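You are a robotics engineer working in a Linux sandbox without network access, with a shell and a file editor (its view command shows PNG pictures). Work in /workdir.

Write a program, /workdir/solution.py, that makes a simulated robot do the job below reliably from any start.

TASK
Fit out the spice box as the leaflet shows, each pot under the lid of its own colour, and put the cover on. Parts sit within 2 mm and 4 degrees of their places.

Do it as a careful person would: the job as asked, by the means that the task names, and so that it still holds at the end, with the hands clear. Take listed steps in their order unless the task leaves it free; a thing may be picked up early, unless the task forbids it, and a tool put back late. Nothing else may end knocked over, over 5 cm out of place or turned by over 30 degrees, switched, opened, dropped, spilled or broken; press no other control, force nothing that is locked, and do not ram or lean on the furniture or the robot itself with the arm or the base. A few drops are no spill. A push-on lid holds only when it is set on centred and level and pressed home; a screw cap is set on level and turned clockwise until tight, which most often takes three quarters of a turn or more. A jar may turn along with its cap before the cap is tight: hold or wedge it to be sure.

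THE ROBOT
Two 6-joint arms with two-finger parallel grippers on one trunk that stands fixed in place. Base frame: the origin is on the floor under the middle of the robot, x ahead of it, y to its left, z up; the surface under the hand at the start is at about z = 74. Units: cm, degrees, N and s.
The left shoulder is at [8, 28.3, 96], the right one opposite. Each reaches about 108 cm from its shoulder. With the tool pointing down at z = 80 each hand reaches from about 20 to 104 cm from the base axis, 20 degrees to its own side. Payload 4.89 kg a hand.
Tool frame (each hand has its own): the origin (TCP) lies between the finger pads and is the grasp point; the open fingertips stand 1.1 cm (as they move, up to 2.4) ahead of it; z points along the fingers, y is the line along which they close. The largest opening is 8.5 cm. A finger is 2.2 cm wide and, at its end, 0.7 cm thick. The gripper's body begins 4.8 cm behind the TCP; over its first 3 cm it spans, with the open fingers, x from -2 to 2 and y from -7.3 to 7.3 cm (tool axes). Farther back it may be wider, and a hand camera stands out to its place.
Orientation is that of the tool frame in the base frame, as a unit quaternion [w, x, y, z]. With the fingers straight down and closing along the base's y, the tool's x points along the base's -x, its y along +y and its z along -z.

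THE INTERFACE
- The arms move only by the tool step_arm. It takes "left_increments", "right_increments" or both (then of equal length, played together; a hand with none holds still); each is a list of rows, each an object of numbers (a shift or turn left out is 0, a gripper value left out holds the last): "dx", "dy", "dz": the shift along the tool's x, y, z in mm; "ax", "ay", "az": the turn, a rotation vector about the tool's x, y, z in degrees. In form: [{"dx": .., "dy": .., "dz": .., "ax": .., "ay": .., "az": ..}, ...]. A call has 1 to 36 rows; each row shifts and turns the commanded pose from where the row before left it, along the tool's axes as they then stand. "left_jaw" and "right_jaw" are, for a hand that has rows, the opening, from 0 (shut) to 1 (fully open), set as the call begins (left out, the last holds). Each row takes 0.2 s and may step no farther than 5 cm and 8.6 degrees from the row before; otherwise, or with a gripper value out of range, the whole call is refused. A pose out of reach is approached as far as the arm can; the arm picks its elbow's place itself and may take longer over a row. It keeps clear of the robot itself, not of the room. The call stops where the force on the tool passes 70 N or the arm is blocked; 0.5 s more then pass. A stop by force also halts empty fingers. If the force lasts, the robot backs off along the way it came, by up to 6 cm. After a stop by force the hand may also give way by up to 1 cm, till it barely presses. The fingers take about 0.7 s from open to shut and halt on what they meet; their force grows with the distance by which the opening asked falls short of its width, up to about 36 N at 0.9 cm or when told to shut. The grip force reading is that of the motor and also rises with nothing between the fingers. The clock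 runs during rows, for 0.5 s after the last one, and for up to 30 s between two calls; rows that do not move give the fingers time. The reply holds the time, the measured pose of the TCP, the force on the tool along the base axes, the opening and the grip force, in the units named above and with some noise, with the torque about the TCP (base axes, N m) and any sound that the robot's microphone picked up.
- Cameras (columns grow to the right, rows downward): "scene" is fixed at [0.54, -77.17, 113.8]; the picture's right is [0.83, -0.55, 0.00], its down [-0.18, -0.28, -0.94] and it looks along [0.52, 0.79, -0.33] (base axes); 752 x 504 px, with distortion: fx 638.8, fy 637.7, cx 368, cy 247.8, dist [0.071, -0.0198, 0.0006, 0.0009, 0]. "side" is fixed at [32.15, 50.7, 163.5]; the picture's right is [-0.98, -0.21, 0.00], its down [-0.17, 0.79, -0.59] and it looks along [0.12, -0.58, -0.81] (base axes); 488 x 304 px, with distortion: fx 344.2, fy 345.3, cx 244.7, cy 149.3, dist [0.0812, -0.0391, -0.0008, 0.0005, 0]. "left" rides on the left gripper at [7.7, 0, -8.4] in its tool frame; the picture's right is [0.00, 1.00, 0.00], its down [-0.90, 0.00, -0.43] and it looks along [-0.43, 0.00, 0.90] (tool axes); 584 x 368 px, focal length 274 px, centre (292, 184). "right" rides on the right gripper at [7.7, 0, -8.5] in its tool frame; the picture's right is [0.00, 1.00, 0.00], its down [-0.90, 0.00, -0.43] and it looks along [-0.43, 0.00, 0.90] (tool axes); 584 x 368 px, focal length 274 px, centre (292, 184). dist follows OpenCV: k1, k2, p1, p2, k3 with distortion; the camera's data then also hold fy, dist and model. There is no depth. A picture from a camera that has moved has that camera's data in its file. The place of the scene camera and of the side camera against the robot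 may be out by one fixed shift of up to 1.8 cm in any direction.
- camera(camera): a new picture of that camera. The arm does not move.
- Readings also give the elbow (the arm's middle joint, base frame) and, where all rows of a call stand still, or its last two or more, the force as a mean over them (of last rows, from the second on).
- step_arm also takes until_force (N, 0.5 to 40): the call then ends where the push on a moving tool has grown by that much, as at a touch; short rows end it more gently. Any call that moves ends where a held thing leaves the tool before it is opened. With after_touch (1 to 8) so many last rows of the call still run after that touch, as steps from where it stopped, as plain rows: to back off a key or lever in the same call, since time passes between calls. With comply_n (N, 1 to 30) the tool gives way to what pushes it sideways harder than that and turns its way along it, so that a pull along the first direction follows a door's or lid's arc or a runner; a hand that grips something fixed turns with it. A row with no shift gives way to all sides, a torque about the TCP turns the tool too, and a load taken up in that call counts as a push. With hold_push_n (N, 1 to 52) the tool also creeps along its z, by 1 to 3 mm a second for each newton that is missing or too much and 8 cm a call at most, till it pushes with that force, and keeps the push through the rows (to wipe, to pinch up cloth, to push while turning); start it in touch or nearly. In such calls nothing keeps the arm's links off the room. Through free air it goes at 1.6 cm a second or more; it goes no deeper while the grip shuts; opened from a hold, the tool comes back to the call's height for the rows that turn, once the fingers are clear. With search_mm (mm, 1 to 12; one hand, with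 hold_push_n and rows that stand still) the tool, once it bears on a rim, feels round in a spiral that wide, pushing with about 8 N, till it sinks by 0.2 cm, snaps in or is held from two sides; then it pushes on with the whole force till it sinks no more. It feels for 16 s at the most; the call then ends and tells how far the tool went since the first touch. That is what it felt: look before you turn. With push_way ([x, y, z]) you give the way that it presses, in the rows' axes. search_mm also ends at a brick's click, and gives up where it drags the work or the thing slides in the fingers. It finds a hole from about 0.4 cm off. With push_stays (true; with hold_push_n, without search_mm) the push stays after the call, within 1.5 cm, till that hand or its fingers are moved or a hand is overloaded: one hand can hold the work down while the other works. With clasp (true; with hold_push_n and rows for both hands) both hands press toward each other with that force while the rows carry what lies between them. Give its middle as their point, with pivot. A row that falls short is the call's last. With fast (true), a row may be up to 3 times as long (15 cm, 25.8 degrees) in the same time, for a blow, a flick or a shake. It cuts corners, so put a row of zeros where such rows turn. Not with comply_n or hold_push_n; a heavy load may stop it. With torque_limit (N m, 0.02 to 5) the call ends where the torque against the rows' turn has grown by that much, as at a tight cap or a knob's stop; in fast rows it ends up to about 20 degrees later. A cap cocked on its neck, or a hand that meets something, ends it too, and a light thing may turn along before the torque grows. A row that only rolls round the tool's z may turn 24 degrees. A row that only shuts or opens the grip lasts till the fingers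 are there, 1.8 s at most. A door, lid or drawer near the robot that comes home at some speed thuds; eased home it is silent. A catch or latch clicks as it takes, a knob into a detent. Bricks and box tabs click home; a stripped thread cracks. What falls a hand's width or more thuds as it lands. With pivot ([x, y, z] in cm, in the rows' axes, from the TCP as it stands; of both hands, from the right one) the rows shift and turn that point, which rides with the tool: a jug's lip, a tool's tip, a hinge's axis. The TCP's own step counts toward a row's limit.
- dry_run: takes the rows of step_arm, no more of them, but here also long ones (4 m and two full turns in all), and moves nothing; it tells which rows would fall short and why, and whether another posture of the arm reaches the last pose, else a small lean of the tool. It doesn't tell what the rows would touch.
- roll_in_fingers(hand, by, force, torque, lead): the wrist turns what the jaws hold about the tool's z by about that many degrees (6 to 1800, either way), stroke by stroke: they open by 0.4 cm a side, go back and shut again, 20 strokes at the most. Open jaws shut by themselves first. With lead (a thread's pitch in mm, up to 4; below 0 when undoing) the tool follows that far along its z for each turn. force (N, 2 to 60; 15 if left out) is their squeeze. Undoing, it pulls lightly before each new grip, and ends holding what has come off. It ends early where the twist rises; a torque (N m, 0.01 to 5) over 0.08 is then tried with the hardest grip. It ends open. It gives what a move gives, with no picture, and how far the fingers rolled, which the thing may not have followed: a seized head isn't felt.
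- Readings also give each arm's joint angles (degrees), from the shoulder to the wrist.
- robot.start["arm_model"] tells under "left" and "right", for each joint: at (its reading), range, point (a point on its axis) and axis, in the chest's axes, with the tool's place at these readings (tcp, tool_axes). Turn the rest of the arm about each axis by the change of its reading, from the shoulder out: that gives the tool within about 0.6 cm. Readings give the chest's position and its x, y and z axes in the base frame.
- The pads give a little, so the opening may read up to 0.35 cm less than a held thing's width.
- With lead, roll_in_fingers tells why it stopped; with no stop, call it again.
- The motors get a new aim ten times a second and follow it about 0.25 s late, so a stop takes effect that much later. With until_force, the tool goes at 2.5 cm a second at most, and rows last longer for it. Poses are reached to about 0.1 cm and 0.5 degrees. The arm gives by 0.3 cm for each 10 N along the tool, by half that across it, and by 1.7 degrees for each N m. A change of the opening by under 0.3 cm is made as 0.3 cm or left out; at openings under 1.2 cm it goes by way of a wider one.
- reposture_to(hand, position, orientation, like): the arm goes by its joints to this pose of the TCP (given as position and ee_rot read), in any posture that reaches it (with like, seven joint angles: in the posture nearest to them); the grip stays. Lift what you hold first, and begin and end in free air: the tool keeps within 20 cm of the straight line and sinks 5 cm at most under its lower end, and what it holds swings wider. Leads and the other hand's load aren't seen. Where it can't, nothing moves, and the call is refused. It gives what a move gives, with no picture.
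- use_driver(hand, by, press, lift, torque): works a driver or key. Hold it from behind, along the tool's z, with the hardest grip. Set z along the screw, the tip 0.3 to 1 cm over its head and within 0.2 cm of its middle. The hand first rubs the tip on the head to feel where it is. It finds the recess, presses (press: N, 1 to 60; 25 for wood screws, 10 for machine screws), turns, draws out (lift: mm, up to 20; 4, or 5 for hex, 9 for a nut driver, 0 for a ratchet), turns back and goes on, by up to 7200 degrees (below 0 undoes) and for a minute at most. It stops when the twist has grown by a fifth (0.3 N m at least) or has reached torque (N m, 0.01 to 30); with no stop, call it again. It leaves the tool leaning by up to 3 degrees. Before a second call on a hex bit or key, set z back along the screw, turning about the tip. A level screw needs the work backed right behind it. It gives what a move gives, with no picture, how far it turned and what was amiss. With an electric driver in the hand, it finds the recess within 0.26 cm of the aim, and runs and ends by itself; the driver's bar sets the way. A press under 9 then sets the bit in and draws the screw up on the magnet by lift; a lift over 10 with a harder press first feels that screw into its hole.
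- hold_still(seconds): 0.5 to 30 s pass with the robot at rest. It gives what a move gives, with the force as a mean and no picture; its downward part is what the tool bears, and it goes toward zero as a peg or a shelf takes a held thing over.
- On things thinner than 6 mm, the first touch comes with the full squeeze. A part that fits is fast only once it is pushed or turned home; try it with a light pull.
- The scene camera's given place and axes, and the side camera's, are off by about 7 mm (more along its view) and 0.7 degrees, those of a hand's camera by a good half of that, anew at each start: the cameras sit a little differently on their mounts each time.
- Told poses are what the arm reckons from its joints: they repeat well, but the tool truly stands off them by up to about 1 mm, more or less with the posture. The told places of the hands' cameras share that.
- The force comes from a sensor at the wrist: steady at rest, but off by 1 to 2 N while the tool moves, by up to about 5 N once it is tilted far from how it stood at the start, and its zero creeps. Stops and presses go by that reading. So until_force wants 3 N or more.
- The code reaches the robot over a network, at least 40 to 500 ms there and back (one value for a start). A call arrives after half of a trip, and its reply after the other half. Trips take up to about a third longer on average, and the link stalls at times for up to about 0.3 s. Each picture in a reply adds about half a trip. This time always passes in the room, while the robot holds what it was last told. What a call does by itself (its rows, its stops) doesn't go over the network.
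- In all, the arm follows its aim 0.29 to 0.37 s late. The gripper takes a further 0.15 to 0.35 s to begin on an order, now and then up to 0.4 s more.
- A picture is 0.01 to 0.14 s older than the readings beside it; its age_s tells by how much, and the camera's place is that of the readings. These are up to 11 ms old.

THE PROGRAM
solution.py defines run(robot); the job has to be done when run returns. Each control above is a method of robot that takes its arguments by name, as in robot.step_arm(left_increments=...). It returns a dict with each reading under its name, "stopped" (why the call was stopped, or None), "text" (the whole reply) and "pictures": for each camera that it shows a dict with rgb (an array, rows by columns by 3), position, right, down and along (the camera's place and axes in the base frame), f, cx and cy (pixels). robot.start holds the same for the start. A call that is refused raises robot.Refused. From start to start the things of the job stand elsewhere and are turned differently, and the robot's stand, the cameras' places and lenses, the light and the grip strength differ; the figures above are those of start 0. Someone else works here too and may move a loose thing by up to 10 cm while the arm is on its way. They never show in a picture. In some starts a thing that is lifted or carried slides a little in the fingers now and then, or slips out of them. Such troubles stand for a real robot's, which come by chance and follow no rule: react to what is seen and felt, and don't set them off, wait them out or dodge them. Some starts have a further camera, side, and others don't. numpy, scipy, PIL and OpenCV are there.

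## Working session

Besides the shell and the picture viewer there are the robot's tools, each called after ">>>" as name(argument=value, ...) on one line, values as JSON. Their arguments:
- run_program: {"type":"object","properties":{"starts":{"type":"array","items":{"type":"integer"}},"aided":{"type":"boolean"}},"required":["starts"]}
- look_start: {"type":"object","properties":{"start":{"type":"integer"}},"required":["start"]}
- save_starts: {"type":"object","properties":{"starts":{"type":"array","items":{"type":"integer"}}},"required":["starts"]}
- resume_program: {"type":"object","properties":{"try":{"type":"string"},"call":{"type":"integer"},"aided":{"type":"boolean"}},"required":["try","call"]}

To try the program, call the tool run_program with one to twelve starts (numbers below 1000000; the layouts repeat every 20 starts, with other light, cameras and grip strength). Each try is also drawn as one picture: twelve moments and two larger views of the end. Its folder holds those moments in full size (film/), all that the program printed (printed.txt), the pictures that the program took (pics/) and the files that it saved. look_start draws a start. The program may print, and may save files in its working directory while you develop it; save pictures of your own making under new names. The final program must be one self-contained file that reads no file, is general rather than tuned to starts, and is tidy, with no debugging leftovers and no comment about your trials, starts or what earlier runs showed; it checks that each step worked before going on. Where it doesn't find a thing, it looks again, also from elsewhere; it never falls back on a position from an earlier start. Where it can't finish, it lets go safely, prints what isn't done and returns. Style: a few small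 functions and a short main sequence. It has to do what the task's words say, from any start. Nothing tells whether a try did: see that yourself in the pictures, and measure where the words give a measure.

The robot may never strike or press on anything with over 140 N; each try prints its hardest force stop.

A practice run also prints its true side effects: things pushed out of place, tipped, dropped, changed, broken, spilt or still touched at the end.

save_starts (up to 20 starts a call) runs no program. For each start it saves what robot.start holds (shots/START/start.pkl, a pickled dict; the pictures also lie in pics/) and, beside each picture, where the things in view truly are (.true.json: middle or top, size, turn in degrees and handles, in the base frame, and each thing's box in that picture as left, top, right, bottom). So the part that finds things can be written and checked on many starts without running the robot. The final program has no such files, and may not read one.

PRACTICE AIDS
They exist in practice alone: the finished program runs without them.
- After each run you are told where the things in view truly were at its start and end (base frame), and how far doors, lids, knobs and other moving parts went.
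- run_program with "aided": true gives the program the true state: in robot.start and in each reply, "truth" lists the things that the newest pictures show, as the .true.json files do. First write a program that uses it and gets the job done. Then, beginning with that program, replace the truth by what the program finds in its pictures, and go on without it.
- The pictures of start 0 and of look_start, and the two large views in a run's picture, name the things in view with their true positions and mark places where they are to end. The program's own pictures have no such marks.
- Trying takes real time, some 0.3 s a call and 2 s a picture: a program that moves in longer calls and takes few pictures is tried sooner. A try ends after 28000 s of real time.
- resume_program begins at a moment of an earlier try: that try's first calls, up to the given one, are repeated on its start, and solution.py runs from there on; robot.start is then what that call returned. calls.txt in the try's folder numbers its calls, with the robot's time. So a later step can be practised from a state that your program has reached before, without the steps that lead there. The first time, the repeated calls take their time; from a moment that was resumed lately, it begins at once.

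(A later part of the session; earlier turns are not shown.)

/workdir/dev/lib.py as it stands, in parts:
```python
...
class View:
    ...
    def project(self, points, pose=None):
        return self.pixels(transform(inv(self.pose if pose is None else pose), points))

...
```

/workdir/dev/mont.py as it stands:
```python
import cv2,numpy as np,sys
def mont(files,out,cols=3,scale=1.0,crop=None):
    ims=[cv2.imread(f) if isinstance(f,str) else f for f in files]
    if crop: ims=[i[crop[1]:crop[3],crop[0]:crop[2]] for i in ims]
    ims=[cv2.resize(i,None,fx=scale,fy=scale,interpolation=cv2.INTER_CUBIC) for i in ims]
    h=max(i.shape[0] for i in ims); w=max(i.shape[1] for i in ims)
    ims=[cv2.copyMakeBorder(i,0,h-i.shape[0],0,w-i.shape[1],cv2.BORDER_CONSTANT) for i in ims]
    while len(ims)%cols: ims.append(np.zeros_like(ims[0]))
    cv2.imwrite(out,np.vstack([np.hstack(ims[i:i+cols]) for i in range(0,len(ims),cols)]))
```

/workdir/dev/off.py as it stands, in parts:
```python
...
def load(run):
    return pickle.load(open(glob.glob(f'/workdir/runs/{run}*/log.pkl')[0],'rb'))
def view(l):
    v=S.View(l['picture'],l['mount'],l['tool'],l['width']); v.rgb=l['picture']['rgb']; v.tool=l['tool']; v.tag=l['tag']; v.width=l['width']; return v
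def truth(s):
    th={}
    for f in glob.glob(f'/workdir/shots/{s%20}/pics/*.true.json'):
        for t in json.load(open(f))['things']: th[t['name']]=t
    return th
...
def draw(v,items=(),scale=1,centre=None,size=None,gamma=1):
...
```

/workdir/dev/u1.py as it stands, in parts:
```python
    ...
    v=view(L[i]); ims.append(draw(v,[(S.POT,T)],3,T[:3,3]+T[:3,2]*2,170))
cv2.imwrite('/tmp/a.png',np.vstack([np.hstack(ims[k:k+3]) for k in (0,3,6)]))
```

>>> run_program(starts=[30,31,32,34,35,36,37,38,39,40,41,43])

```text
start 30: the program ran to its end; ended at 672 s after 332 calls; force stops 0; side effects: none; picture: runs/014_start30/film.png
truly, at the start (base frame, cm): well plate middle [53.8, 31.3, 76.5], turned -14.0 degrees; red spice pot middle [39.7, 20.6, 77.0], turned 152.0 degrees; red pot lid middle [60.9, 7.9, 76.0], turned 91.0 degrees; green spice pot middle [32.5, 4.8, 77.0], turned 139.0 degrees; green pot lid middle [59.9, -8.7, 76.0], turned 141.0 degrees; blue spice pot middle [51.2, 19.8, 77.0], turned 176.0 degrees; blue pot lid middle [31.1, -2.4, 76.0], turned 156.0 degrees; white spice pot middle [39.0, -29.3, 77.0], turned 56.0 degrees; white pot lid middle [37.4, 33.6, 76.0], turned 96.0 degrees; spice box cover middle [54.9, -30.9, 78.4], turned -55.0 degrees; spice box base middle [48.5, 0.0, 76.4], turned -90.0 degrees; blue felt board middle [46.5, 0.0, 74.4], turned -90.0 degrees; spice box leaflet middle [81.2, 12.5, 87.3], turned -75.0 degrees; brass paperweight middle [47.0, 62.5, 74.8], turned 100.0 degrees
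truly, at the end (base frame, cm): well plate middle [48.6, 0.0, 78.2], turned 0.0 degrees; red spice pot middle [51.6, 3.1, 77.4], turned -163.0 degrees; red pot lid middle [51.6, 3.1, 80.0], turned 92.0 degrees; green spice pot middle [51.6, -3.1, 77.4], turned 94.0 degrees; green pot lid middle [51.6, -3.1, 80.0], turned 141.0 degrees; blue spice pot middle [45.4, -3.1, 77.4], turned -139.0 degrees; blue pot lid middle [45.4, -3.1, 80.0], turned 156.0 degrees; white spice pot middle [45.4, 3.1, 77.4], turned 12.0 degrees; white pot lid middle [45.4, 3.1, 80.0], turned 96.0 degrees; spice box cover middle [48.5, 0.0, 80.7], turned -90.0 degrees; brass paperweight middle [47.0, 62.5, 74.8], turned 100.0 degrees; red pill case middle [38.0, 62.5, 74.9], turned 90.0 degrees; green trinket case middle [57.0, 66.0, 74.8], turned -96.0 degrees; brown mailer right inner wall middle [43.0, 70.3, 74.1], turned to 0.0 degrees (shut 90.0, open 0.0); brown mailer right wall top middle [43.0, 73.5, 74.1], turned to 0.0 degrees (shut 90.0, open 0.0); brown mailer right outer wall middle [43.0, 76.7, 74.1], turned to -0.0 degrees (shut 90.0, open 0.0)
truly, parts that move: brown mailer right inner wall turns from 90 (shut) to 0 (open) degrees: 0 at the start, 0 to 0 on the way, 0 at the end; brown mailer right wall top turns from 90 (shut) to 0 (open) degrees: 0 at the start, 0 to 0 on the way, 0 at the end; brown mailer right outer wall turns from 90 (shut) to 0 (open) degrees: -0 at the start, -0 to -0 on the way, -0 at the end
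the plate has been moved; looking again
The spice box is fitted out and covered.

start 31: the program ran to its end; ended at 1782 s after 1076 calls; force stops 0; side effects: none; picture: runs/014_start31/film.png
truly, at the start (base frame, cm): well plate middle [59.8, 37.4, 76.5], turned 116.0 degrees; red spice pot middle [61.7, 13.7, 77.0], turned -94.0 degrees; red pot lid middle [31.6, 20.6, 76.0], turned -77.0 degrees; green spice pot middle [58.6, 21.5, 77.0], turned 59.0 degrees; green pot lid middle [43.1, -0.7, 76.0], turned 97.0 degrees; blue spice pot middle [44.1, 26.8, 77.0], turned -38.0 degrees; blue pot lid middle [29.9, -26.0, 75.8], turned -135.0 degrees; white spice pot middle [36.1, 0.1, 77.0], turned -22.0 degrees; white pot lid middle [36.6, 46.5, 76.0], turned -67.0 degrees; spice box cover middle [49.2, -15.5, 78.4], turned 16.0 degrees; spice box base middle [48.5, 10.0, 76.4], turned -90.0 degrees; blue felt board middle [46.5, 10.0, 74.4], turned -90.0 degrees; spice box leaflet middle [79.4, 11.7, 87.3], turned -90.0 degrees; brass paperweight middle [47.0, 72.5, 74.8], turned 100.0 degrees; red pill case middle [38.0, 72.5, 74.9], turned 90.0 degrees; green trinket case middle [57.0, 76.0, 74.8], turned -96.0 degrees
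truly, at the end (base frame, cm): well plate middle [48.5, 10.0, 78.2], turned 90.0 degrees; red spice pot middle [51.6, 13.1, 77.4], turned -49.0 degrees; red pot lid middle [51.5, 13.1, 80.0], turned -78.0 degrees; green spice pot middle [51.6, 6.9, 77.4], turned 15.0 degrees; green pot lid middle [51.5, 6.9, 80.0], turned 97.0 degrees; blue spice pot middle [45.5, 7.0, 77.4], turned 7.0 degrees; blue pot lid middle [29.9, -26.0, 75.8], turned -136.0 degrees; white spice pot middle [45.4, 13.2, 77.4], turned -66.0 degrees; white pot lid middle [36.6, 46.5, 76.0], turned -67.0 degrees; spice box cover middle [49.2, -15.5, 78.4], turned 16.0 degrees; brass paperweight middle [47.0, 72.5, 74.8], turned 100.0 degrees; red pill case middle [38.0, 72.5, 74.9], turned 90.0 degrees; green trinket case middle [57.0, 76.0, 74.8], turned -96.0 degrees; brown mailer right inner wall middle [43.0, 80.3, 74.1], turned to 0.0 degrees (shut 90.0, open 0.0); brown mailer right wall top middle [43.0, 83.5, 74.1], turned to 0.0 degrees (shut 90.0, open 0.0)
truly, parts that move: brown mailer right inner wall turns from 90 (shut) to 0 (open) degrees: 0 at the start, 0 to 0 on the way, 0 at the end; brown mailer right wall top turns from 90 (shut) to 0 (open) degrees: 0 at the start, 0 to 0 on the way, 0 at the end
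the lid is out of reach; looking again
the lid is out of reach; looking again
the lid is out of reach; looking again
the lid is out of reach; looking again
the lid is out of reach; looking again
the lid is out of reach; looking again
the lid is out of reach; looking again
the lid is out of reach; looking again
the lid is out of reach; looking again
the lid is out of reach; looking again
the lid is out of reach; looking again
the lid is out of reach; looking again
Stopped: the lid could not be fitted. Not done: blue lid, white lid, cover.

start 32: the program ran to its end; ended at 858 s after 363 calls; force stops 0; side effects: none; picture: runs/014_start32/film.png
truly, at the start (base frame, cm): well plate middle [71.5, 40.1, 76.5], turned -102.0 degrees; red spice pot middle [48.4, -15.3, 77.0], turned -180.0 degrees; red pot lid middle [57.4, 39.5, 76.0], turned -48.0 degrees; green spice pot middle [43.5, 37.3, 77.0], turned -173.0 degrees; green pot lid middle [55.5, -16.5, 76.0], turned -14.0 degrees; blue spice pot middle [41.4, 6.5, 77.0], turned 1.0 degrees; blue pot lid middle [69.8, -0.6, 76.0], turned -38.0 degrees; white spice pot middle [42.6, 14.4, 77.0], turned 58.0 degrees; white pot lid middle [41.4, 22.4, 76.0], turned -75.0 degrees; spice box cover middle [69.2, -23.2, 78.2], turned 14.0 degrees; spice box base middle [58.5, 10.0, 76.4], turned -90.0 degrees; blue felt board middle [56.5, 10.0, 74.4], turned -90.0 degrees; spice box leaflet middle [90.4, 9.4, 87.3], turned -97.0 degrees
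truly, at the end (base frame, cm): well plate middle [58.5, 10.1, 78.2], turned -90.0 degrees; red spice pot middle [61.5, 13.2, 77.4], turned -135.0 degrees; red pot lid middle [61.5, 13.2, 80.0], turned -49.0 degrees; green spice pot middle [61.6, 7.0, 77.4], turned 142.0 degrees; green pot lid middle [61.6, 7.0, 80.0], turned -14.0 degrees; blue spice pot middle [55.4, 7.0, 77.4], turned 46.0 degrees; blue pot lid middle [55.4, 7.0, 80.0], turned -38.0 degrees; white spice pot middle [55.4, 13.2, 77.4], turned 13.0 degrees; white pot lid middle [55.3, 13.2, 80.0], turned -76.0 degrees; spice box cover middle [58.5, 10.1, 80.7], turned 0.0 degrees; red pill case middle [48.0, 72.5, 74.9], turned 90.0 degrees; brass paperweight middle [57.0, 72.5, 74.8], turned 100.0 degrees; brown mailer right inner wall middle [53.0, 80.3, 74.1], turned to 0.0 degrees (shut 90.0, open 0.0); green trinket case middle [67.0, 76.0, 74.8], turned -96.0 degrees; brown mailer right wall top middle [53.0, 83.5, 74.1], turned to 0.0 degrees (shut 90.0, open 0.0)
truly, parts that move: brown mailer right inner wall turns from 90 (shut) to 0 (open) degrees: 0 at the start, 0 to 0 on the way, 0 at the end; brown mailer right wall top turns from 90 (shut) to 0 (open) degrees: 0 at the start, 0 to 0 on the way, 0 at the end
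the left hand was held up: stopped in row 5 (left hand): the held thing left the tool; the commanded pose is now the measured one; looking again
the right hand was held up: stopped in row 5 (right hand): the held thing left the tool; the commanded pose is now the measured one; looking again
The spice box is fitted out and covered.

start 34: the program ran to its end; ended at 628 s after 304 calls; force stops 0; side effects: none; picture: runs/014_start34/film.png
truly, at the start (base frame, cm): well plate middle [70.7, 35.8, 76.5], turned 69.0 degrees; red spice pot middle [40.7, 11.3, 77.0], turned 65.0 degrees; red pot lid middle [51.8, 43.6, 75.6], turned 149.0 degrees; green spice pot middle [42.0, 27.6, 77.0], turned -21.0 degrees; green pot lid middle [46.1, -32.6, 75.8], turned 49.0 degrees; blue spice pot middle [52.6, 28.6, 77.0], turned 133.0 degrees; blue pot lid middle [44.3, -2.0, 76.0], turned -48.0 degrees; white spice pot middle [67.2, -18.1, 77.0], turned 60.0 degrees; white pot lid middle [66.6, 22.3, 76.0], turned -166.0 degrees; spice box cover middle [60.4, -31.5, 78.4], turned -6.0 degrees; spice box base middle [58.5, 5.0, 76.4], turned -90.0 degrees; blue felt board middle [56.5, 5.0, 74.4], turned -90.0 degrees; spice box leaflet middle [87.7, 2.5, 87.3], turned -83.0 degrees; brass paperweight middle [57.0, 67.5, 74.8], turned 100.0 degrees; red pill case middle [48.0, 67.5, 74.9], turned 90.0 degrees
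truly, at the end (base frame, cm): well plate middle [58.5, 5.0, 78.2], turned 90.0 degrees; red spice pot middle [61.6, 8.1, 77.4], turned 110.0 degrees; red pot lid middle [61.6, 8.1, 80.0], turned 73.0 degrees; green spice pot middle [61.6, 1.8, 77.4], turned -66.0 degrees; green pot lid middle [61.6, 1.8, 80.0], turned 127.0 degrees; blue spice pot middle [55.4, 1.9, 77.4], turned 179.0 degrees; blue pot lid middle [55.4, 1.9, 80.0], turned -48.0 degrees; white spice pot middle [55.4, 8.1, 77.4], turned 15.0 degrees; white pot lid middle [55.4, 8.1, 80.0], turned -168.0 degrees; spice box cover middle [58.5, 5.0, 80.7], turned 0.0 degrees; brass paperweight middle [57.0, 67.5, 74.8], turned 100.0 degrees
truly, parts that move: brown mailer right inner wall turns from 90 (shut) to 0 (open) degrees: 0 at the start, 0 to 0 on the way, 0 at the end
The spice box is fitted out and covered.

start 35: the program ran to its end; ended at 582 s after 300 calls; force stops 0; side effects: none; picture: runs/014_start35/film.png
truly, at the start (base frame, cm): well plate middle [75.6, 30.6, 76.5], turned 77.0 degrees; red spice pot middle [50.7, -10.8, 77.0], turned -83.0 degrees; red pot lid middle [57.8, 38.6, 75.6], turned -58.0 degrees; green spice pot middle [56.0, 6.3, 77.0], turned 166.0 degrees; green pot lid middle [79.3, -9.4, 76.0], turned -4.0 degrees; blue spice pot middle [51.8, -0.7, 77.0], turned 14.0 degrees; blue pot lid middle [50.9, -34.1, 76.0], turned -87.0 degrees; white spice pot middle [67.9, -19.4, 77.0], turned 67.0 degrees; white pot lid middle [78.6, 15.3, 76.0], turned -56.0 degrees; spice box cover middle [69.8, -35.9, 78.4], turned -85.0 degrees; spice box base middle [68.5, 0.0, 76.4], turned -90.0 degrees; blue felt board middle [66.5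, 0.0, 74.4], turned -90.0 degrees
truly, at the end (base frame, cm): well plate middle [68.5, 0.0, 78.2], turned 90.0 degrees; red spice pot middle [71.6, 3.2, 77.4], turned -38.0 degrees; red pot lid middle [71.6, 3.1, 80.0], turned -59.0 degrees; green spice pot middle [71.6, -3.1, 77.4], turned 121.0 degrees; green pot lid middle [71.6, -3.1, 80.0], turned -4.0 degrees; blue spice pot middle [65.4, -3.0, 77.4], turned 58.0 degrees; blue pot lid middle [65.4, -3.0, 80.0], turned -87.0 degrees; white spice pot middle [65.4, 3.1, 77.4], turned 21.0 degrees; white pot lid middle [65.4, 3.1, 80.0], turned -56.0 degrees; spice box cover middle [68.5, 0.0, 80.7], turned -90.0 degrees; red pill case middle [58.0, 62.5, 74.9], turned 90.0 degrees; brass paperweight middle [67.0, 62.5, 74.8], turned 100.0 degrees; brown mailer right inner wall middle [63.0, 70.3, 74.1], turned to 0.0 degrees (shut 90.0, open 0.0); brown mailer right front ear middle [54.6, 77.5, 74.1], turned to -0.0 degrees (shut 90.0, open 0.0); brown mailer right wall top middle [63.0, 73.5, 74.1], turned to 0.0 degrees (shut 90.0, open 0.0); brown mailer right outer wall middle [63.0, 76.7, 74.1], turned to -0.0 degrees (shut 90.0, open 0.0)
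truly, parts that move: brown mailer right inner wall turns from 90 (shut) to 0 (open) degrees: 0 at the start, 0 to 0 on the way, 0 at the end; brown mailer right front ear turns from 90 (shut) to 0 (open) degrees: -0 at the start, -0 to -0 on the way, -0 at the end; brown mailer right wall top turns from 90 (shut) to 0 (open) degrees: 0 at the start, 0 to 0 on the way, 0 at the end; brown mailer right outer wall turns from 90 (shut) to 0 (open) degrees: -0 at the start, -0 to -0 on the way, -0 at the end
The spice box is fitted out and covered.

start 36: the program ran to its end; ended at 737 s after 330 calls; force stops 0; side effects: none; picture: runs/014_start36/film.png
truly, at the start (base frame, cm): well plate middle [66.7, 26.7, 76.5], turned 35.0 degrees; red spice pot middle [50.1, -27.7, 77.0], turned -75.0 degrees; red pot lid middle [67.6, 7.2, 76.0], turned -135.0 degrees; green spice pot middle [39.5, -5.2, 76.8], turned 136.0 degrees; green pot lid middle [42.2, -14.8, 76.0], turned -161.0 degrees; blue spice pot middle [44.3, 33.0, 76.7], turned -8.0 degrees; blue pot lid middle [64.7, -20.9, 76.0], turned 133.0 degrees; white spice pot middle [58.9, 8.9, 77.0], turned 118.0 degrees; white pot lid middle [52.0, 20.5, 76.0], turned -95.0 degrees; spice box cover middle [59.4, -41.4, 78.4], turned -17.0 degrees; spice box base middle [58.5, -5.0, 76.4], turned -90.0 degrees; blue felt board middle [56.5, -5.0, 74.4], turned -90.0 degrees; spice box leaflet middle [89.8, -14.3, 87.3], turned -76.0 degrees; brass paperweight middle [57.0, 57.5, 74.8], turned 100.0 degrees; red pill case middle [48.0, 57.5, 74.9], turned 90.0 degrees
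truly, at the end (base frame, cm): well plate middle [58.5, -5.0, 78.2], turned 0.0 degrees; red spice pot middle [61.6, -1.8, 77.4], turned -32.0 degrees; red pot lid middle [61.6, -1.9, 80.0], turned -134.0 degrees; green spice pot middle [61.6, -8.1, 77.4], turned 96.0 degrees; green pot lid middle [61.5, -8.1, 80.0], turned -162.0 degrees; blue spice pot middle [55.4, -8.1, 77.4], turned 35.0 degrees; blue pot lid middle [55.4, -8.1, 80.0], turned 132.0 degrees; white spice pot middle [55.3, -1.9, 77.4], turned 71.0 degrees; white pot lid middle [55.3, -1.9, 80.0], turned -96.0 degrees; spice box cover middle [58.5, -5.0, 80.7], turned 0.0 degrees; red pill case middle [48.0, 57.5, 74.9], turned 90.0 degrees; brass paperweight middle [57.0, 57.5, 74.8], turned 100.0 degrees
truly, parts that move: brown mailer right inner wall turns from 90 (shut) to 0 (open) degrees: 0 at the start, 0 to 0 on the way, 0 at the end
the fingers missed the pot; looking again
The spice box is fitted out and covered.

start 37: the program ran to its end; ended at 897 s after 405 calls; force stops 0; side effects: none; picture: runs/014_start37/film.png
truly, at the start (base frame, cm): well plate middle [75.1, 28.9, 76.5], turned 103.0 degrees; red spice pot middle [57.5, -7.9, 77.0], turned 174.0 degrees; red pot lid middle [60.4, -15.0, 76.0], turned -37.0 degrees; green spice pot middle [61.3, 15.2, 77.0], turned 105.0 degrees; green pot lid middle [83.5, -20.7, 76.0], turned -74.0 degrees; blue spice pot middle [61.9, 0.8, 77.0], turned -107.0 degrees; blue pot lid middle [64.4, -37.0, 76.0], turned 156.0 degrees; white spice pot middle [69.2, 9.8, 77.0], turned -119.0 degrees; white pot lid middle [56.5, 32.9, 75.7], turned 164.0 degrees; spice box cover middle [79.9, -34.6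, 78.4], turned -171.0 degrees
truly, at the end (base frame, cm): well plate middle [73.5, -5.0, 78.2], turned 90.0 degrees; red spice pot middle [76.6, -1.8, 77.4], turned -144.0 degrees; red pot lid middle [76.6, -1.9, 80.0], turned -37.0 degrees; green spice pot middle [76.5, -8.1, 77.4], turned 65.0 degrees; green pot lid middle [76.5, -8.2, 80.0], turned -73.0 degrees; blue spice pot middle [70.4, -8.1, 77.4], turned -62.0 degrees; blue pot lid middle [70.4, -8.1, 80.0], turned 156.0 degrees; white spice pot middle [70.4, -1.9, 77.4], turned -164.0 degrees; white pot lid middle [70.4, -1.8, 80.0], turned -161.0 degrees; spice box cover middle [73.5, -4.9, 80.7], turned -180.0 degrees; red pill case middle [63.0, 57.5, 74.9], turned 90.0 degrees; brown mailer right front ear middle [59.6, 72.5, 74.1], turned to -0.0 degrees (shut 90.0, open 0.0); brown mailer right inner wall middle [68.0, 65.4, 74.1], turned to 0.0 degrees (shut 90.0, open 0.0); brass paperweight middle [72.0, 57.5, 74.8], turned 100.0 degrees; brown mailer right wall top middle [68.0, 68.5, 74.1], turned to 0.0 degrees (shut 90.0, open 0.0); brown mailer right outer wall middle [68.0, 71.8, 74.1], turned to -0.0 degrees (shut 90.0, open 0.0)
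truly, parts that move: brown mailer right front ear turns from 90 (shut) to 0 (open) degrees: -0 at the start, -0 to -0 on the way, -0 at the end; brown mailer right inner wall turns from 90 (shut) to 0 (open) degrees: 0 at the start, 0 to 0 on the way, 0 at the end; brown mailer right wall top turns from 90 (shut) to 0 (open) degrees: 0 at the start, 0 to 0 on the way, 0 at the end; brown mailer right outer wall turns from 90 (shut) to 0 (open) degrees: -0 at the start, -0 to -0 on the way, -0 at the end
the pot is not where it was; looking again
the left hand was held up: stopped in row 11 (left hand): the held thing left the tool; the commanded pose is now the measured one; looking again
the right hand was held up: stopped in row 9 (right hand): the held thing left the tool; the commanded pose is now the measured one; looking again
The spice box is fitted out and covered.

start 38: the program ran to its end; ended at 690 s after 340 calls; force stops 0; side effects: none; picture: runs/014_start38/film.png
truly, at the start (base frame, cm): well plate middle [63.6, 39.3, 76.5], turned -101.0 degrees; red spice pot middle [43.7, -13.4, 77.0], turned -95.0 degrees; red pot lid middle [42.1, 12.5, 76.0], turned -107.0 degrees; green spice pot middle [36.3, 25.8, 77.0], turned -144.0 degrees; green pot lid middle [44.7, -21.7, 76.0], turned 126.0 degrees; blue spice pot middle [58.0, 20.8, 77.0], turned 17.0 degrees; blue pot lid middle [35.8, -27.9, 75.7], turned 109.0 degrees; white spice pot middle [44.7, 26.7, 77.0], turned 14.0 degrees; white pot lid middle [51.4, 43.9, 76.0], turned 76.0 degrees; spice box cover middle [59.2, -20.1, 78.4], turned 112.0 degrees; spice box leaflet middle [86.9, 0.1, 87.3], turned -110.0 degrees; spice box base middle [53.5, 10.0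, 76.4], turned -90.0 degrees; blue felt board middle [51.5, 10.0, 74.4], turned -90.0 degrees; green trinket case middle [62.0, 76.0, 74.8], turned -96.0 degrees
truly, at the end (base frame, cm): well plate middle [53.5, 10.0, 78.2], turned -90.0 degrees; red spice pot middle [56.5, 13.2, 77.4], turned -50.0 degrees; red pot lid middle [56.5, 13.1, 80.0], turned -106.0 degrees; green spice pot middle [56.6, 6.9, 77.4], turned 172.0 degrees; green pot lid middle [56.5, 6.9, 80.0], turned 126.0 degrees; blue spice pot middle [50.4, 6.9, 77.4], turned 62.0 degrees; blue pot lid middle [50.4, 7.0, 80.0], turned 106.0 degrees; white spice pot middle [50.4, 13.1, 77.4], turned -31.0 degrees; white pot lid middle [50.4, 13.1, 80.0], turned 76.0 degrees; spice box cover middle [53.5, 10.0, 80.7], turned 90.0 degrees; red pill case middle [43.0, 72.5, 74.9], turned 90.0 degrees; brown mailer right inner wall middle [48.0, 80.3, 74.1], turned to 0.0 degrees (shut 90.0, open 0.0); green trinket case middle [62.0, 76.0, 74.8], turned -96.0 degrees
truly, parts that move: brown mailer right inner wall turns from 90 (shut) to 0 (open) degrees: 0 at the start, 0 to 0 on the way, 0 at the end
the pot has been moved; looking again
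The spice box is fitted out and covered.

start 39: the program ran to its end; ended at 666 s after 293 calls; force stops 0; side effects: none; picture: runs/014_start39/film.png
truly, at the start (base frame, cm): well plate middle [62.2, 20.8, 76.5], turned 150.0 degrees; red spice pot middle [42.8, -23.7, 77.0], turned -87.0 degrees; red pot lid middle [45.6, 18.2, 76.0], turned -142.0 degrees; green spice pot middle [64.0, 7.3, 77.0], turned 90.0 degrees; green pot lid middle [39.0, -31.1, 76.0], turned 133.0 degrees; blue spice pot middle [56.6, 33.7, 76.6], turned 166.0 degrees; blue pot lid middle [67.1, -18.3, 76.0], turned -76.0 degrees; white spice pot middle [37.9, 10.4, 77.0], turned 165.0 degrees; white pot lid middle [54.5, 7.3, 76.0], turned 154.0 degrees; spice box cover middle [61.5, -37.9, 78.4], turned 78.0 degrees; spice box leaflet middle [84.5, -17.8, 87.3], turned -84.0 degrees; spice box base middle [53.5, -5.0, 76.4], turned -90.0 degrees; blue felt board middle [51.5, -5.0, 74.4], turned -90.0 degrees
truly, at the end (base frame, cm): well plate middle [53.5, -5.0, 78.2], turned 180.0 degrees; red spice pot middle [56.6, -1.9, 77.4], turned -43.0 degrees; red pot lid middle [56.5, -1.9, 80.0], turned -142.0 degrees; green spice pot middle [56.5, -8.1, 77.4], turned 46.0 degrees; green pot lid middle [56.5, -8.1, 80.0], turned 133.0 degrees; blue spice pot middle [50.4, -8.0, 77.4], turned -149.0 degrees; blue pot lid middle [50.4, -8.0, 80.0], turned -76.0 degrees; white spice pot middle [50.4, -1.9, 77.4], turned 121.0 degrees; white pot lid middle [50.4, -1.9, 80.0], turned 154.0 degrees; spice box cover middle [53.5, -5.0, 80.7], turned 90.0 degrees; red pill case middle [43.0, 57.5, 74.9], turned 90.0 degrees; brass paperweight middle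 [52.0, 57.5, 74.8], turned 100.0 degrees; brown mailer right inner wall middle [48.0, 65.3, 74.1], turned to 0.0 degrees (shut 90.0, open 0.0); brown mailer right wall top middle [48.0, 68.5, 74.1], turned to 0.0 degrees (shut 90.0, open 0.0); green trinket case middle [62.0, 61.0, 74.8], turned -96.0 degrees; brown mailer right outer wall middle [48.0, 71.7, 74.1], turned to -0.0 degrees (shut 90.0, open 0.0)
truly, parts that move: brown mailer right inner wall turns from 90 (shut) to 0 (open) degrees: 0 at the start, 0 to 0 on the way, 0 at the end; brown mailer right wall top turns from 90 (shut) to 0 (open) degrees: 0 at the start, 0 to 0 on the way, 0 at the end; brown mailer right outer wall turns from 90 (shut) to 0 (open) degrees: -0 at the start, -0 to -0 on the way, -0 at the end; brown mailer right back ear turns from 90 (shut) to 0 (open) degrees: 0 at the start, 0 to 0 on the way, 0 at the end
The spice box is fitted out and covered.

start 40: the program ran to its end; ended at 1074 s after 440 calls; force stops 0; side effects: none; picture: runs/014_start40/film.png
truly, at the start (base frame, cm): well plate middle [47.9, 28.1, 76.5], turned 160.0 degrees; red spice pot middle [32.2, -12.1, 77.0], turned 114.0 degrees; red pot lid middle [58.3, 12.3, 76.0], turned 66.0 degrees; green spice pot middle [49.8, 15.8, 77.0], turned 125.0 degrees; green pot lid middle [35.3, -37.8, 75.7], turned -21.0 degrees; blue spice pot middle [35.4, 24.2, 77.0], turned -95.0 degrees; blue pot lid middle [34.1, 4.9, 76.0], turned 162.0 degrees; white spice pot middle [43.7, -33.2, 77.0], turned 135.0 degrees; white pot lid middle [37.6, 14.3, 76.0], turned -46.0 degrees; spice box cover middle [57.2, -26.3, 78.4], turned -63.0 degrees; spice box leaflet middle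 [82.9, -6.0, 87.3], turned -96.0 degrees; spice box base middle [48.5, 0.0, 76.4], turned -90.0 degrees; blue felt board middle [46.5, 0.0, 74.4], turned -90.0 degrees
truly, at the end (base frame, cm): well plate middle [48.5, 0.0, 78.2], turned 180.0 degrees; red spice pot middle [51.6, 3.1, 77.4], turned 160.0 degrees; red pot lid middle [51.5, 3.1, 80.0], turned 66.0 degrees; green spice pot middle [51.5, -3.1, 77.4], turned 80.0 degrees; green pot lid middle [35.3, -37.9, 75.7], turned -22.0 degrees; blue spice pot middle [45.3, -3.1, 77.4], turned -49.0 degrees; blue pot lid middle [45.2, -3.1, 80.0], turned 165.0 degrees; white spice pot middle [45.4, 3.1, 77.4], turned 90.0 degrees; white pot lid middle [45.4, 3.1, 80.0], turned -46.0 degrees; spice box cover middle [48.5, 0.1, 80.7], turned -90.0 degrees; brass paperweight middle [47.0, 62.5, 74.8], turned 100.0 degrees; red pill case middle [38.0, 62.5, 74.9], turned 90.0 degrees; green trinket case middle [57.0, 66.0, 74.8], turned -96.0 degrees; brown mailer right inner wall middle [43.0, 70.3, 74.1], turned to 0.0 degrees (shut 90.0, open 0.0); brown mailer right outer wall middle [43.0, 76.7, 74.1], turned to -0.0 degrees (shut 90.0, open 0.0); brown mailer right back ear middle [51.4, 77.5, 74.1], turned to 0.0 degrees (shut 90.0, open 0.0)
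truly, parts that move: brown mailer right inner wall turns from 90 (shut) to 0 (open) degrees: 0 at the start, 0 to 0 on the way, 0 at the end; brown mailer right outer wall turns from 90 (shut) to 0 (open) degrees: -0 at the start, -0 to -0 on the way, -0 at the end; brown mailer right back ear turns from 90 (shut) to 0 (open) degrees: 0 at the start, 0 to 0 on the way, 0 at the end
the plate has been moved; looking again
the left hand was held up: stopped in row 7 (left hand): the held thing left the tool; the commanded pose is now the measured one; looking again
the lid is not to be seen; looking again
the lid has been moved; looking again
The spice box is fitted out and covered.

start 41: the program ran to its end; ended at 608 s after 296 calls; force stops 0; side effects: none; picture: runs/014_start41/film.png
truly, at the start (base frame, cm): well plate middle [68.6, 31.3, 76.5], turned 142.0 degrees; red spice pot middle [79.8, -14.2, 77.0], turned 127.0 degrees; red pot lid middle [81.5, 28.5, 76.0], turned -174.0 degrees; green spice pot middle [60.9, 16.1, 77.0], turned 80.0 degrees; green pot lid middle [63.3, -25.2, 76.0], turned -90.0 degrees; blue spice pot middle [50.9, 16.1, 77.0], turned -61.0 degrees; blue pot lid middle [57.1, -37.6, 75.8], turned 11.0 degrees; white spice pot middle [56.2, -14.0, 77.0], turned 64.0 degrees; white pot lid middle [55.1, 33.1, 76.0], turned -133.0 degrees; spice box cover middle [77.1, -30.3, 78.4], turned 28.0 degrees; spice box base middle [68.5, 0.0, 76.4], turned -90.0 degrees; blue felt board middle [66.5, 0.0, 74.4], turned -90.0 degrees; brass paperweight middle [67.0, 62.5, 74.8], turned 100.0 degrees; red pill case middle [58.0, 62.5, 74.9], turned 90.0 degrees
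truly, at the end (base frame, cm): well plate middle [68.5, 0.0, 78.2], turned -180.0 degrees; red spice pot middle [71.5, 3.1, 77.4], turned 172.0 degrees; red pot lid middle [71.5, 3.1, 80.0], turned -174.0 degrees; green spice pot middle [71.6, -3.1, 77.4], turned 34.0 degrees; green pot lid middle [71.6, -3.1, 80.0], turned -87.0 degrees; blue spice pot middle [65.4, -3.1, 77.4], turned -16.0 degrees; blue pot lid middle [65.4, -3.0, 80.0], turned 86.0 degrees; white spice pot middle [65.4, 3.1, 77.4], turned 19.0 degrees; white pot lid middle [65.4, 3.1, 80.0], turned -133.0 degrees; spice box cover middle [68.5, 0.0, 80.7], turned 0.0 degrees; red pill case middle [58.0, 62.5, 74.9], turned 90.0 degrees; brass paperweight middle [67.0, 62.5, 74.8], turned 100.0 degrees; brown mailer right inner wall middle [63.0, 70.3, 74.1], turned to 0.0 degrees (shut 90.0, open 0.0)
truly, parts that move: brown mailer right inner wall turns from 90 (shut) to 0 (open) degrees: 0 at the start, 0 to 0 on the way, 0 at the end; brown mailer right wall top turns from 90 (shut) to 0 (open) degrees: 0 at the start, 0 to 0 on the way, 0 at the end; brown mailer right outer wall turns from 90 (shut) to 0 (open) degrees: -0 at the start, -0 to -0 on the way, -0 at the end
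The spice box is fitted out and covered.

start 43: the program ran to its end; ended at 704 s after 337 calls; force stops 0; side effects: none; picture: runs/014_start43/film.png
truly, at the start (base frame, cm): well plate middle [55.1, 32.5, 76.5], turned -138.0 degrees; red spice pot middle [62.3, -1.9, 77.0], turned -163.0 degrees; red pot lid middle [55.2, 16.5, 76.0], turned -160.0 degrees; green spice pot middle [32.2, -4.1, 77.0], turned 5.0 degrees; green pot lid middle [39.1, -38.8, 76.0], turned -2.0 degrees; blue spice pot middle [33.7, 32.9, 76.8], turned 162.0 degrees; blue pot lid middle [33.8, -27.8, 76.0], turned 137.0 degrees; white spice pot middle [32.5, -11.5, 77.0], turned 107.0 degrees; white pot lid middle [40.8, 24.2, 76.0], turned 175.0 degrees; spice box cover middle [55.5, -27.0, 78.4], turned 36.0 degrees; spice box base middle [48.5, -5.0, 76.4], turned -90.0 degrees; blue felt board middle [46.5, -5.0, 74.4], turned -90.0 degrees; brass paperweight middle [47.0, 57.5, 74.8], turned 100.0 degrees; spice box leaflet middle [79.7, -5.5, 87.3], turned -81.0 degrees; green trinket case middle [57.0, 61.0, 74.8], turned -96.0 degrees; red pill case middle [38.0, 57.5, 74.9], turned 90.0 degrees
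truly, at the end (base frame, cm): well plate middle [48.5, -5.0, 78.2], turned -180.0 degrees; red spice pot middle [51.5, -1.8, 77.4], turned -116.0 degrees; red pot lid middle [51.5, -1.9, 80.0], turned -162.0 degrees; green spice pot middle [51.6, -8.0, 77.4], turned -41.0 degrees; green pot lid middle [51.7, -8.0, 80.0], turned -2.0 degrees; blue spice pot middle [45.4, -8.0, 77.4], turned -154.0 degrees; blue pot lid middle [45.4, -8.0, 80.0], turned 137.0 degrees; white spice pot middle [45.3, -1.8, 77.4], turned 61.0 degrees; white pot lid middle [45.4, -1.8, 80.0], turned 174.0 degrees; spice box cover middle [48.5, -5.0, 80.7], turned 0.0 degrees; brass paperweight middle [47.0, 57.5, 74.8], turned 100.0 degrees; red pill case middle [38.0, 57.5, 74.9], turned 90.0 degrees; green trinket case middle [57.0, 61.0, 74.8], turned -96.0 degrees
truly, parts that move: brown mailer right inner wall turns from 90 (shut) to 0 (open) degrees: 0 at the start, 0 to 0 on the way, 0 at the end
the pot has been moved; looking again
The spice box is fitted out and covered.
```

```bash
cd /workdir/runs; grep -v "unreachable\|centred\| way \| pre \| base \|STEP" 014_start40/notes.txt | cut -c1-150 | awk '$1>420' | head -75
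```

```text
 421.1 p065  grip 4.28 20.40 [0.0, -0.7, 0.6]
 423.6 p065 LAG [-0.13 -0.21 0.26 -0.11 -0.15 0.46]
 429.0 p066  hold [0.01 0.18 0.35 0.15 1.13 0.57] 0.61 4.28
 439.0 p066   down (0, 0) [-0.01 -0.05 1.57 -0.04 0.37 -0.04] stopped in row 7 (right hand): the force on the tool changed by as muc
 441.0 p067  hold [-0.01 0.00 0.03 -0.00 -0.31 1.02] 0.62 4.28
 448.7 p067   down (0, 0) [-0.04 -0.03 1.48 -0.09 0.21 0.00] stopped in row 8 (right hand): the force on the tool changed by as muc
 451.0 p068  hold [-0.01 0.00 -0.00 -0.05 -0.08 1.11] 0.62 4.28
 460.9 p068   down (0.15, 0) [-0.03 0.00 1.58 -0.04 -0.23 0.03] stopped in row 7 (right hand): the force on the tool changed by as muc
 462.9 p069  hold [-0.01 0.01 0.04 0.01 -0.15 0.96] 0.69 4.28
 473.6 p069   down (-0.15, 0) [0.05 -0.01 1.29 -0.09 0.13 0.03] stopped in row 10 (right hand): the force on the tool changed by as mu
 475.9 p070  hold [-0.01 0.00 0.04 0.03 -0.43 0.78] 0.79 4.28
 486.3 p070   down (0, 0.15) [-0.05 -0.05 1.45 0.31 -0.20 0.13] stopped in row 8 (right hand): the force on the tool changed by as muc
 488.6 p071  hold [-0.02 -0.03 -0.01 0.10 0.08 0.95] 0.77 4.28
 501.8 p071   down (0, -0.15) [0.02 0.05 0.06 -0.26 -0.09 0.17] stopped in row 23 (right hand): the force on the tool changed by as mu
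 515.9 p073  inspect [51.41 3.22 75.35 -0.09 0.49 39.67] 0.61 moved [0.02 0.06 -0.04 -0.02 0.67 -0.12]
 515.9 p073  sits [ 0.01 -0.06] -0.07 -0.01
 530.2 p075  inspect [49.69 15.93 74.87 -0.01 0.37 0.13] 0.80 moved [-0.02 0.03 -0.02 -0.09 0.12 0.14]
 541.3 p076  grip 4.41 20.40 [-0.1, -0.4, 0.9]
 546.8 p077  hold [0.02 0.04 0.07 0.01 -0.51 0.11] 0.59 4.41
 557.2 p077   down (0, 0) [-0.03 -0.03 -0.05 0.29 0.04 -0.15] stopped in row 22 (left hand): the force on the tool changed by as muc
 568.9 p079  inspect [51.49 -2.95 75.22 0.21 -0.73 -44.70] 0.56 moved [-0.04 -0.02 -0.05 0.34 -0.48 0.03]
 568.9 p079  sits [-0.08  0.02] -0.07 -0.02
 579.5 p081  inspect [35.26 24.31 74.83 0.03 0.58 0.05] 0.87 moved [-0.07 0.03 -0.01 0.15 0.76 -0.07]
 590.7 p082  grip 4.35 20.00 [0.1, -0.2, 0.9]
 596.3 p083  hold [0.01 0.10 -0.02 0.05 -4.38 -0.19] 0.76 4.35
 607.0 p083   down (0, 0) [0.00 -0.04 -0.01 0.02 0.20 -0.13] stopped in row 22 (left hand): the force on the tool changed by as muc
 621.0 p085  inspect [45.54 -3.09 75.22 -3.18 -0.63 45.20] 0.49 moved [0.06 -0.22 -0.03 -2.99 0.76 -0.13]
 621.0 p085  sits [0.08 0.08] -0.15 0.09
 635.0 p087  inspect [43.58 -32.99 74.98 0.55 -0.18 32.56] 0.61 moved [0.13 0.20 0.13 1.81 -3.48 76.84]
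 647.5 p088  grip 4.35 20.60 [-0.3, -0.8, 0.4]
 653.5 p089  hold [0.01 0.09 0.03 -0.13 1.01 0.21] 0.36 4.35
 668.3 p089   down (0, 0) [0.06 -0.04 -0.04 -0.04 0.38 -0.40] stopped in row 24 (right hand): the force on the tool changed by as mu
 679.9 p091  inspect [45.29 3.28 75.39 -0.50 0.72 -12.88] 0.59 moved [-0.03 0.01 0.01 -0.79 0.69 -0.03]
 679.9 p091  sits [0.04 0.06] -0.03 0.05
 694.4 p093  inspect [58.23 12.44 74.73 0.06 0.46 0.00] 0.88 moved [-0.03 0.03 -0.02 -0.36 0.53 0.00]
 705.4 p094  grip 1.41 16.70 [0.1, -0.1, 1.1]
 710.1 p095  hold [0.00 0.27 0.03 -0.09 -0.37 0.88] 0.61 1.41
 721.4 p095   down (0, 0) [-0.01 -0.03 -0.14 -0.22 -0.08 0.47] stopped in row 16 (left hand): the force on the tool changed by as muc
 733.4 p097  inspect [51.56 3.17 78.79 -1.72 -3.62 -1.01] 0.62 moved [0.07 -0.09 -0.06 -1.71 -3.47 -0.00]
 733.4 p097  sits [ 0.01 -0.06] -0.21 0.09
 733.4 p097 MISHAP the lid is not to be seen
 784.0 p109  found lid [34.02 5.01 74.78 0.53 -0.50 0.00] 0.92 [-0.06  0.2 ] 
 784.0 p109  found cover [56.97 -26.19 74.91 0.26 0.57 26.84] 0.75 [0. 0.] 
 784.0 p109  found lid [37.51 14.43 74.78 2.08 2.49 -0.00] 0.75 [ 0.03 -0.12] 
 784.0 p109  found lid [45.42 -2.96 78.49 2.09 0.14 0.00] 0.75 [ 0.3 -1.1] 
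 822.0 p111  inspect [45.47 -2.97 78.31 -2.93 -1.52 -0.02] 0.52 moved [0.05 -0.01 -0.19 -5.02 -1.67 0.00]
 826.6 p112 MISHAP the lid has been moved
 842.4 p114 LAG [0.18 0.03 0.35 0.09 0.14 0.04]
 883.2 p124  found lid [34.01 5.00 74.77 1.10 0.45 -0.00] 0.96 [-0.05  0.2 ] 
 883.2 p124  found cover [56.99 -26.22 74.84 -0.06 0.29 26.72] 0.75 [0. 0.] 
 883.2 p124  found lid [37.54 14.42 74.77 2.32 0.17 0.00] 0.74 [ 0.03 -0.11] 
 883.2 p124  found lid [51.44 -2.93 78.54 1.68 1.32 4.14] 0.73 [ 0.28 -1.12] 
 920.5 p126  inspect [51.48 -2.99 78.36 -2.65 -0.06 4.17] 0.50 moved [0.04 -0.07 -0.17 -4.37 -1.22 0.00]
 920.5 p126  sits [-0.04 -0.01] -0.58 -0.38
 930.8 p128  inspect [34.03 5.04 74.71 0.63 0.87 0.01] 0.91 moved [0.02 0.04 -0.06 -0.47 0.42 -0.00]
 941.5 p129  grip 1.41 17.20 [0.6, -0.4, 1.5]
 946.5 p130  hold [0.00 0.09 0.02 -0.02 -0.10 -0.04] 0.59 1.41
 955.0 p130   down (0, 0) [-0.12 -0.01 -0.18 0.27 0.19 0.00] stopped in row 14 (left hand): the force on the tool changed by as muc
 967.5 p132  inspect [45.19 -2.97 78.80 0.12 -0.33 0.04] 0.77 moved [-0.13 0.01 -0.02 0.11 -0.17 0.00]
 967.5 p132  sits [-0.13  0.01] -0.03 -0.01
 977.9 p134  inspect [37.52 14.46 74.71 1.17 1.51 0.03] 0.85 moved [-0.02 0.03 -0.06 -1.15 1.34 0.00]
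 988.4 p135  grip 1.41 17.30 [0.5, -0.8, 1.2]
 993.4 p136  hold [0.00 0.13 -0.00 -0.01 0.22 0.36] 0.66 1.41
1004.2 p136   down (0, 0) [0.02 -0.06 -0.14 -0.24 0.13 -0.16] stopped in row 13 (left hand): the force on the tool changed by as muc
1016.7 p138  inspect [45.40 3.16 78.85 -1.95 -1.73 -0.17] 0.73 moved [0.04 -0.06 0.03 -1.97 -1.57 -0.00]
1016.7 p138  sits [ 0.02 -0.03] -0.07 0.12
1030.4 p140  inspect [57.05 -26.11 74.90 0.47 0.26 26.60] 0.83 moved [0.10 0.07 0.06 0.50 -0.15 -0.12]
1041.0 p141  grip 2.17 17.40 [0.5, -0.5, 0.4]
1046.6 p142  hold [0.02 -0.05 0.01 -0.04 0.29 0.19] 0.86 2.17
1056.8 p142   down (0, 0) [0.06 0.01 -0.05 0.36 -0.15 -0.10] stopped in row 15 (right hand): the force on the tool changed by as mu
1068.5 p144  inspect [48.39 0.20 77.17 0.14 -0.06 -0.40] 0.92 moved [0.02 0.00 -0.09 -0.06 0.02 0.02]
1068.5 p144  sits [0.02 0.01] -0.10 -0.08
```

```bash
cd /workdir/runs; awk '/STEP lid blue/{f=1} f' 014_start31/notes.txt | cut -c1-150 | head -46 | awk 'NR<5 || NR%4==0'; for s in 30 32 36 37 38 40 43; do echo == $s; grep -B3 -A0 MISHAP 014_start$s/notes.txt | grep -v "^--\|STOPPED" | cut -c1-135; done
```

```text
 536.9 p067 STEP lid blue
 547.8 p069  inspect [30.58 -25.90 74.89 0.31 -28.47 0.51] 0.81 moved [0.00 0.07 0.07 2.06 -0.18 0.00]
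 547.8 p069  unreachable 0.00 [28.84 -25.93 78.10 0.45 -28.47 -0.04]
 547.8 p069  unreachable 0.01 [28.84 -25.93 78.10 4.18 -28.25 -14.73]
 547.8 p069  unreachable 0.18 [28.84 -25.93 78.10 -10.75 -27.16 44.01]
 547.8 p069  unreachable 0.28 [28.84 -25.93 78.10 -14.49 -26.04 58.67]
 547.8 p069  unreachable 0.30 [29.13 -25.93 78.43 0.45 -18.47 -0.00]
 547.8 p069  unreachable 0.32 [28.41 -26.04 78.04 -2.00 -38.31 15.00]
 547.8 p069  unreachable 0.35 [29.02 -25.64 78.38 -14.46 -17.68 42.66]
 547.8 p069  unreachable 0.38 [28.95 -25.57 78.34 -19.43 -16.98 56.87]
 547.8 p069  unreachable 0.48 [28.50 -26.23 78.09 -6.93 -36.62 45.15]
 547.8 p069  unreachable 0.55 [28.76 -26.35 78.23 30.12 -14.15 -85.30]
 547.8 p069  unreachable 0.60 [29.45 -25.93 78.69 0.45 -8.47 0.04]
 619.7 p081  found cover [49.33 -15.37 74.91 -0.04 -0.11 15.67] 0.93 [0. 0.] 
== 30
 126.1 p027  inspect [53.70 31.31 74.98 0.04 -0.22 -14.18] 1.00 moved [-0.02 0.04 -0.03 0.02 0.02 0.05]
 126.1 p027  way 0.00 0.00 [53.68 31.31 78.68 0.01 -0.23 -0.00]
 130.2 p028  pre [0.09 0.08 0.00 -0.01 0.01 0.02] 0.03
 130.2 p028 MISHAP the plate has been moved
== 32
 156.9 p028  grip 1.39 20.20 [0.0, -0.8, 0.5]
 156.9 p028 SHORT left [71.65 40.10 86.68 0.18 179.66 0.00] [71.65 39.99 84.41 0.18 179.43 0.18] ['chest axes: [[1.0, 0.0, 0.0], [0.0, 
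 158.7 p028 MISHAP the left hand was held up: stopped in row 5 (left hand): the held thing left the tool; the commanded pose is now the
 737.5 p097  grip 2.15 22.10 [0.3, -0.8, 1.3]
 737.5 p097 SHORT right [69.64 -23.33 90.04 0.35 -175.79 -5.45] [69.58 -23.29 87.98 0.35 -176.13 -5.47] ['chest axes: [[1.0, 0.0, 0.0],
 739.2 p097 MISHAP the right hand was held up: stopped in row 5 (right hand): the held thing left the tool; the commanded pose is now t
== 36
 193.6 p033  way 0.00 0.00 [50.06 -27.64 80.02 0.09 0.41 0.00]
 198.2 p034  pre [0.01 0.02 -0.00 0.07 0.10 0.04] 0.79
 204.4 p034  grip 3.81 0.00 [-0.3, -0.2, 0.0]
 204.4 p034 MISHAP the fingers missed the pot
== 37
 174.2 p031  sits [ 0.01 -0.01] 0.01 0.07
 174.2 p031 STEP pot red
 188.2 p033  inspect [56.78 -6.01 78.12 139.99 -0.85 -112.00] 0.26 moved [-0.72 1.93 3.19 139.85 -0.87 -112.08]
 188.2 p033 MISHAP the pot is not where it was
 644.0 p091  grip 1.36 16.90 [-0.5, 0.1, 0.6]
 646.2 p091 SHORT left [73.80 -2.13 86.50 -0.44 179.72 0.19] [67.38 10.50 86.44 39.49 169.67 -10.13] ['chest axes: [[1.0, 0.0001, 0.0],
 649.0 p091 MISHAP the left hand was held up: stopped in row 11 (left hand): the held thing left the tool; the commanded pose is now th
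 781.2 p112  grip 2.16 16.90 [-0.7, 0.3, 0.4]
 783.5 p112 SHORT right [76.83 -5.70 90.17 -13.98 -179.29 0.98] [77.52 -12.18 89.89 -10.96 -179.31 2.16] ['chest axes: [[1.0, -0.0002, 
 785.9 p112 MISHAP the right hand was held up: stopped in row 9 (right hand): the held thing left the tool; the commanded pose is now t
== 38
 301.2 p048  inspect [57.86 20.90 74.91 0.04 0.85 -0.14] 0.82 moved [-0.10 -0.07 0.02 -0.25 0.34 -0.15]
 301.2 p048  way 0.03 0.03 [57.93 20.89 79.90 0.26 0.82 30.00]
 304.5 p049  pre [0.07 0.28 0.00 -0.10 0.02 -0.00] 0.04
 304.5 p049 MISHAP the pot has been moved
== 40
 146.2 p027  inspect [47.82 28.21 74.90 0.13 0.05 -19.84] 1.00 moved [-0.00 0.02 0.01 0.13 0.34 0.03]
 146.2 p027  way 0.00 0.00 [47.82 28.20 78.60 0.13 0.02 0.00]
 151.2 p028  pre [-0.01 0.03 -0.00 -0.00 0.00 0.25] 0.01
 151.2 p028 MISHAP the plate has been moved
 253.9 p043  grip 1.41 22.20 [0.5, -0.3, 0.9]
 253.9 p043 SHORT left [54.21 28.62 86.67 -0.00 -180.00 0.18] [54.27 28.53 86.83 0.00 179.77 -0.18] ['chest axes: [[1.0, 0.0, 0.0], [0.
 256.3 p043 MISHAP the left hand was held up: stopped in row 7 (left hand): the held thing left the tool; the commanded pose is now the
 733.4 p097  inspect [51.56 3.17 78.79 -1.72 -3.62 -1.01] 0.62 moved [0.07 -0.09 -0.06 -1.71 -3.47 -0.00]
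 733.4 p097  sits [ 0.01 -0.06] -0.21 0.09
 733.4 p097 STEP lid green
 733.4 p097 MISHAP the lid is not to be seen
 822.0 p111  inspect [45.47 -2.97 78.31 -2.93 -1.52 -0.02] 0.52 moved [0.05 -0.01 -0.19 -5.02 -1.67 0.00]
 822.0 p111  way 0.44 0.00 [45.37 -2.78 81.95 -2.93 -1.52 0.04]
 826.6 p112  pre [0.01 0.01 0.00 0.01 -0.04 0.00] 0.32
 826.6 p112 MISHAP the lid has been moved
== 43
 176.7 p033  inspect [62.24 -1.72 74.85 0.63 0.51 -0.50] 0.80 moved [-0.09 0.21 -0.26 0.21 0.56 -0.75]
 176.7 p033  way 0.00 0.00 [62.28 -1.78 79.84 0.64 0.50 0.00]
 181.0 p034  pre [-0.00 0.00 0.00 0.00 0.00 -0.00] 0.00
 181.0 p034 MISHAP the pot has been moved
```

```bash
cd /workdir/dev && cat > u2.py <<'E'
from off import *
L=load('014_start40')
t=truth(40); print(t['green pot lid'])
c=np.array(t['green pot lid']['centre'])
ims=[]
for i in list(range(14,20))+list(range(98,104))+list(range(113,119)):
    v=view(L[i]); p=v.project(c[None])[0]
    if 0<p[0]<584 and 0<p[1]<368:
        im=draw(v,[],3,c,100); cv2.putText(im,str(i),(4,16),0,.6,(0,255,255),2); ims.append(im)
while len(ims)%5: ims.append(ims[0]*0)
cv2.imwrite('/tmp/a.png',np.vstack([np.hstack(ims[k:k+5]) for k in range(0,len(ims),5)]))
E
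python3 u2.py; grep found ../runs/014_start40/notes.txt | grep lid | head -12 | cut -c1-110
```

```text
{'name': 'green pot lid', 'centre': [35.3, -37.8, 75.7], 'size': [4.4, 4.4, 2.2], 'yaw': -21.0, 'tilt': 25, 'foot_top_z': [73.5, 78.0]}
 108.1 p025  found lid [34.01 5.05 74.89 0.61 0.15 -0.00] 0.93 [-0.05  0.2 ] 
 108.1 p025  found lid [37.54 14.42 74.79 2.81 1.21 0.00] 0.72 [ 0.03 -0.12] 
 108.1 p025  found lid [58.26 12.41 74.78 0.75 -0.55 0.00] 0.68 [ 0.48 -0.27] 
 108.1 p025  found lid [35.24 -37.13 74.60 22.76 -0.48 1.50] 0.42 [-0.1  -0.44] 
 204.9 p040  found lid [34.01 5.02 74.82 1.15 1.02 0.00] 0.95 [-0.06  0.21] 
 204.9 p040  found lid [37.55 14.41 74.78 1.76 -0.36 0.00] 0.73 [ 0.03 -0.11] 
 204.9 p040  found lid [58.26 12.41 74.79 0.48 -0.24 -0.00] 0.66 [ 0.47 -0.28] 
 204.9 p040  found lid [35.15 -37.15 74.67 22.15 1.29 -1.30] 0.42 [-0.11 -0.43] 
 309.7 p055  found lid [34.01 5.05 74.82 1.26 0.07 0.00] 0.86 [-0.05  0.2 ] 
 309.7 p055  found lid [37.56 14.42 74.82 1.83 -0.76 -0.00] 0.72 [ 0.03 -0.11] 
 309.7 p055  found lid [58.26 12.42 74.75 0.42 -0.06 0.00] 0.60 [ 0.48 -0.27] 
 784.0 p109  found lid [34.02 5.01 74.78 0.53 -0.50 0.00] 0.92 [-0.06  0.2 ] 
```

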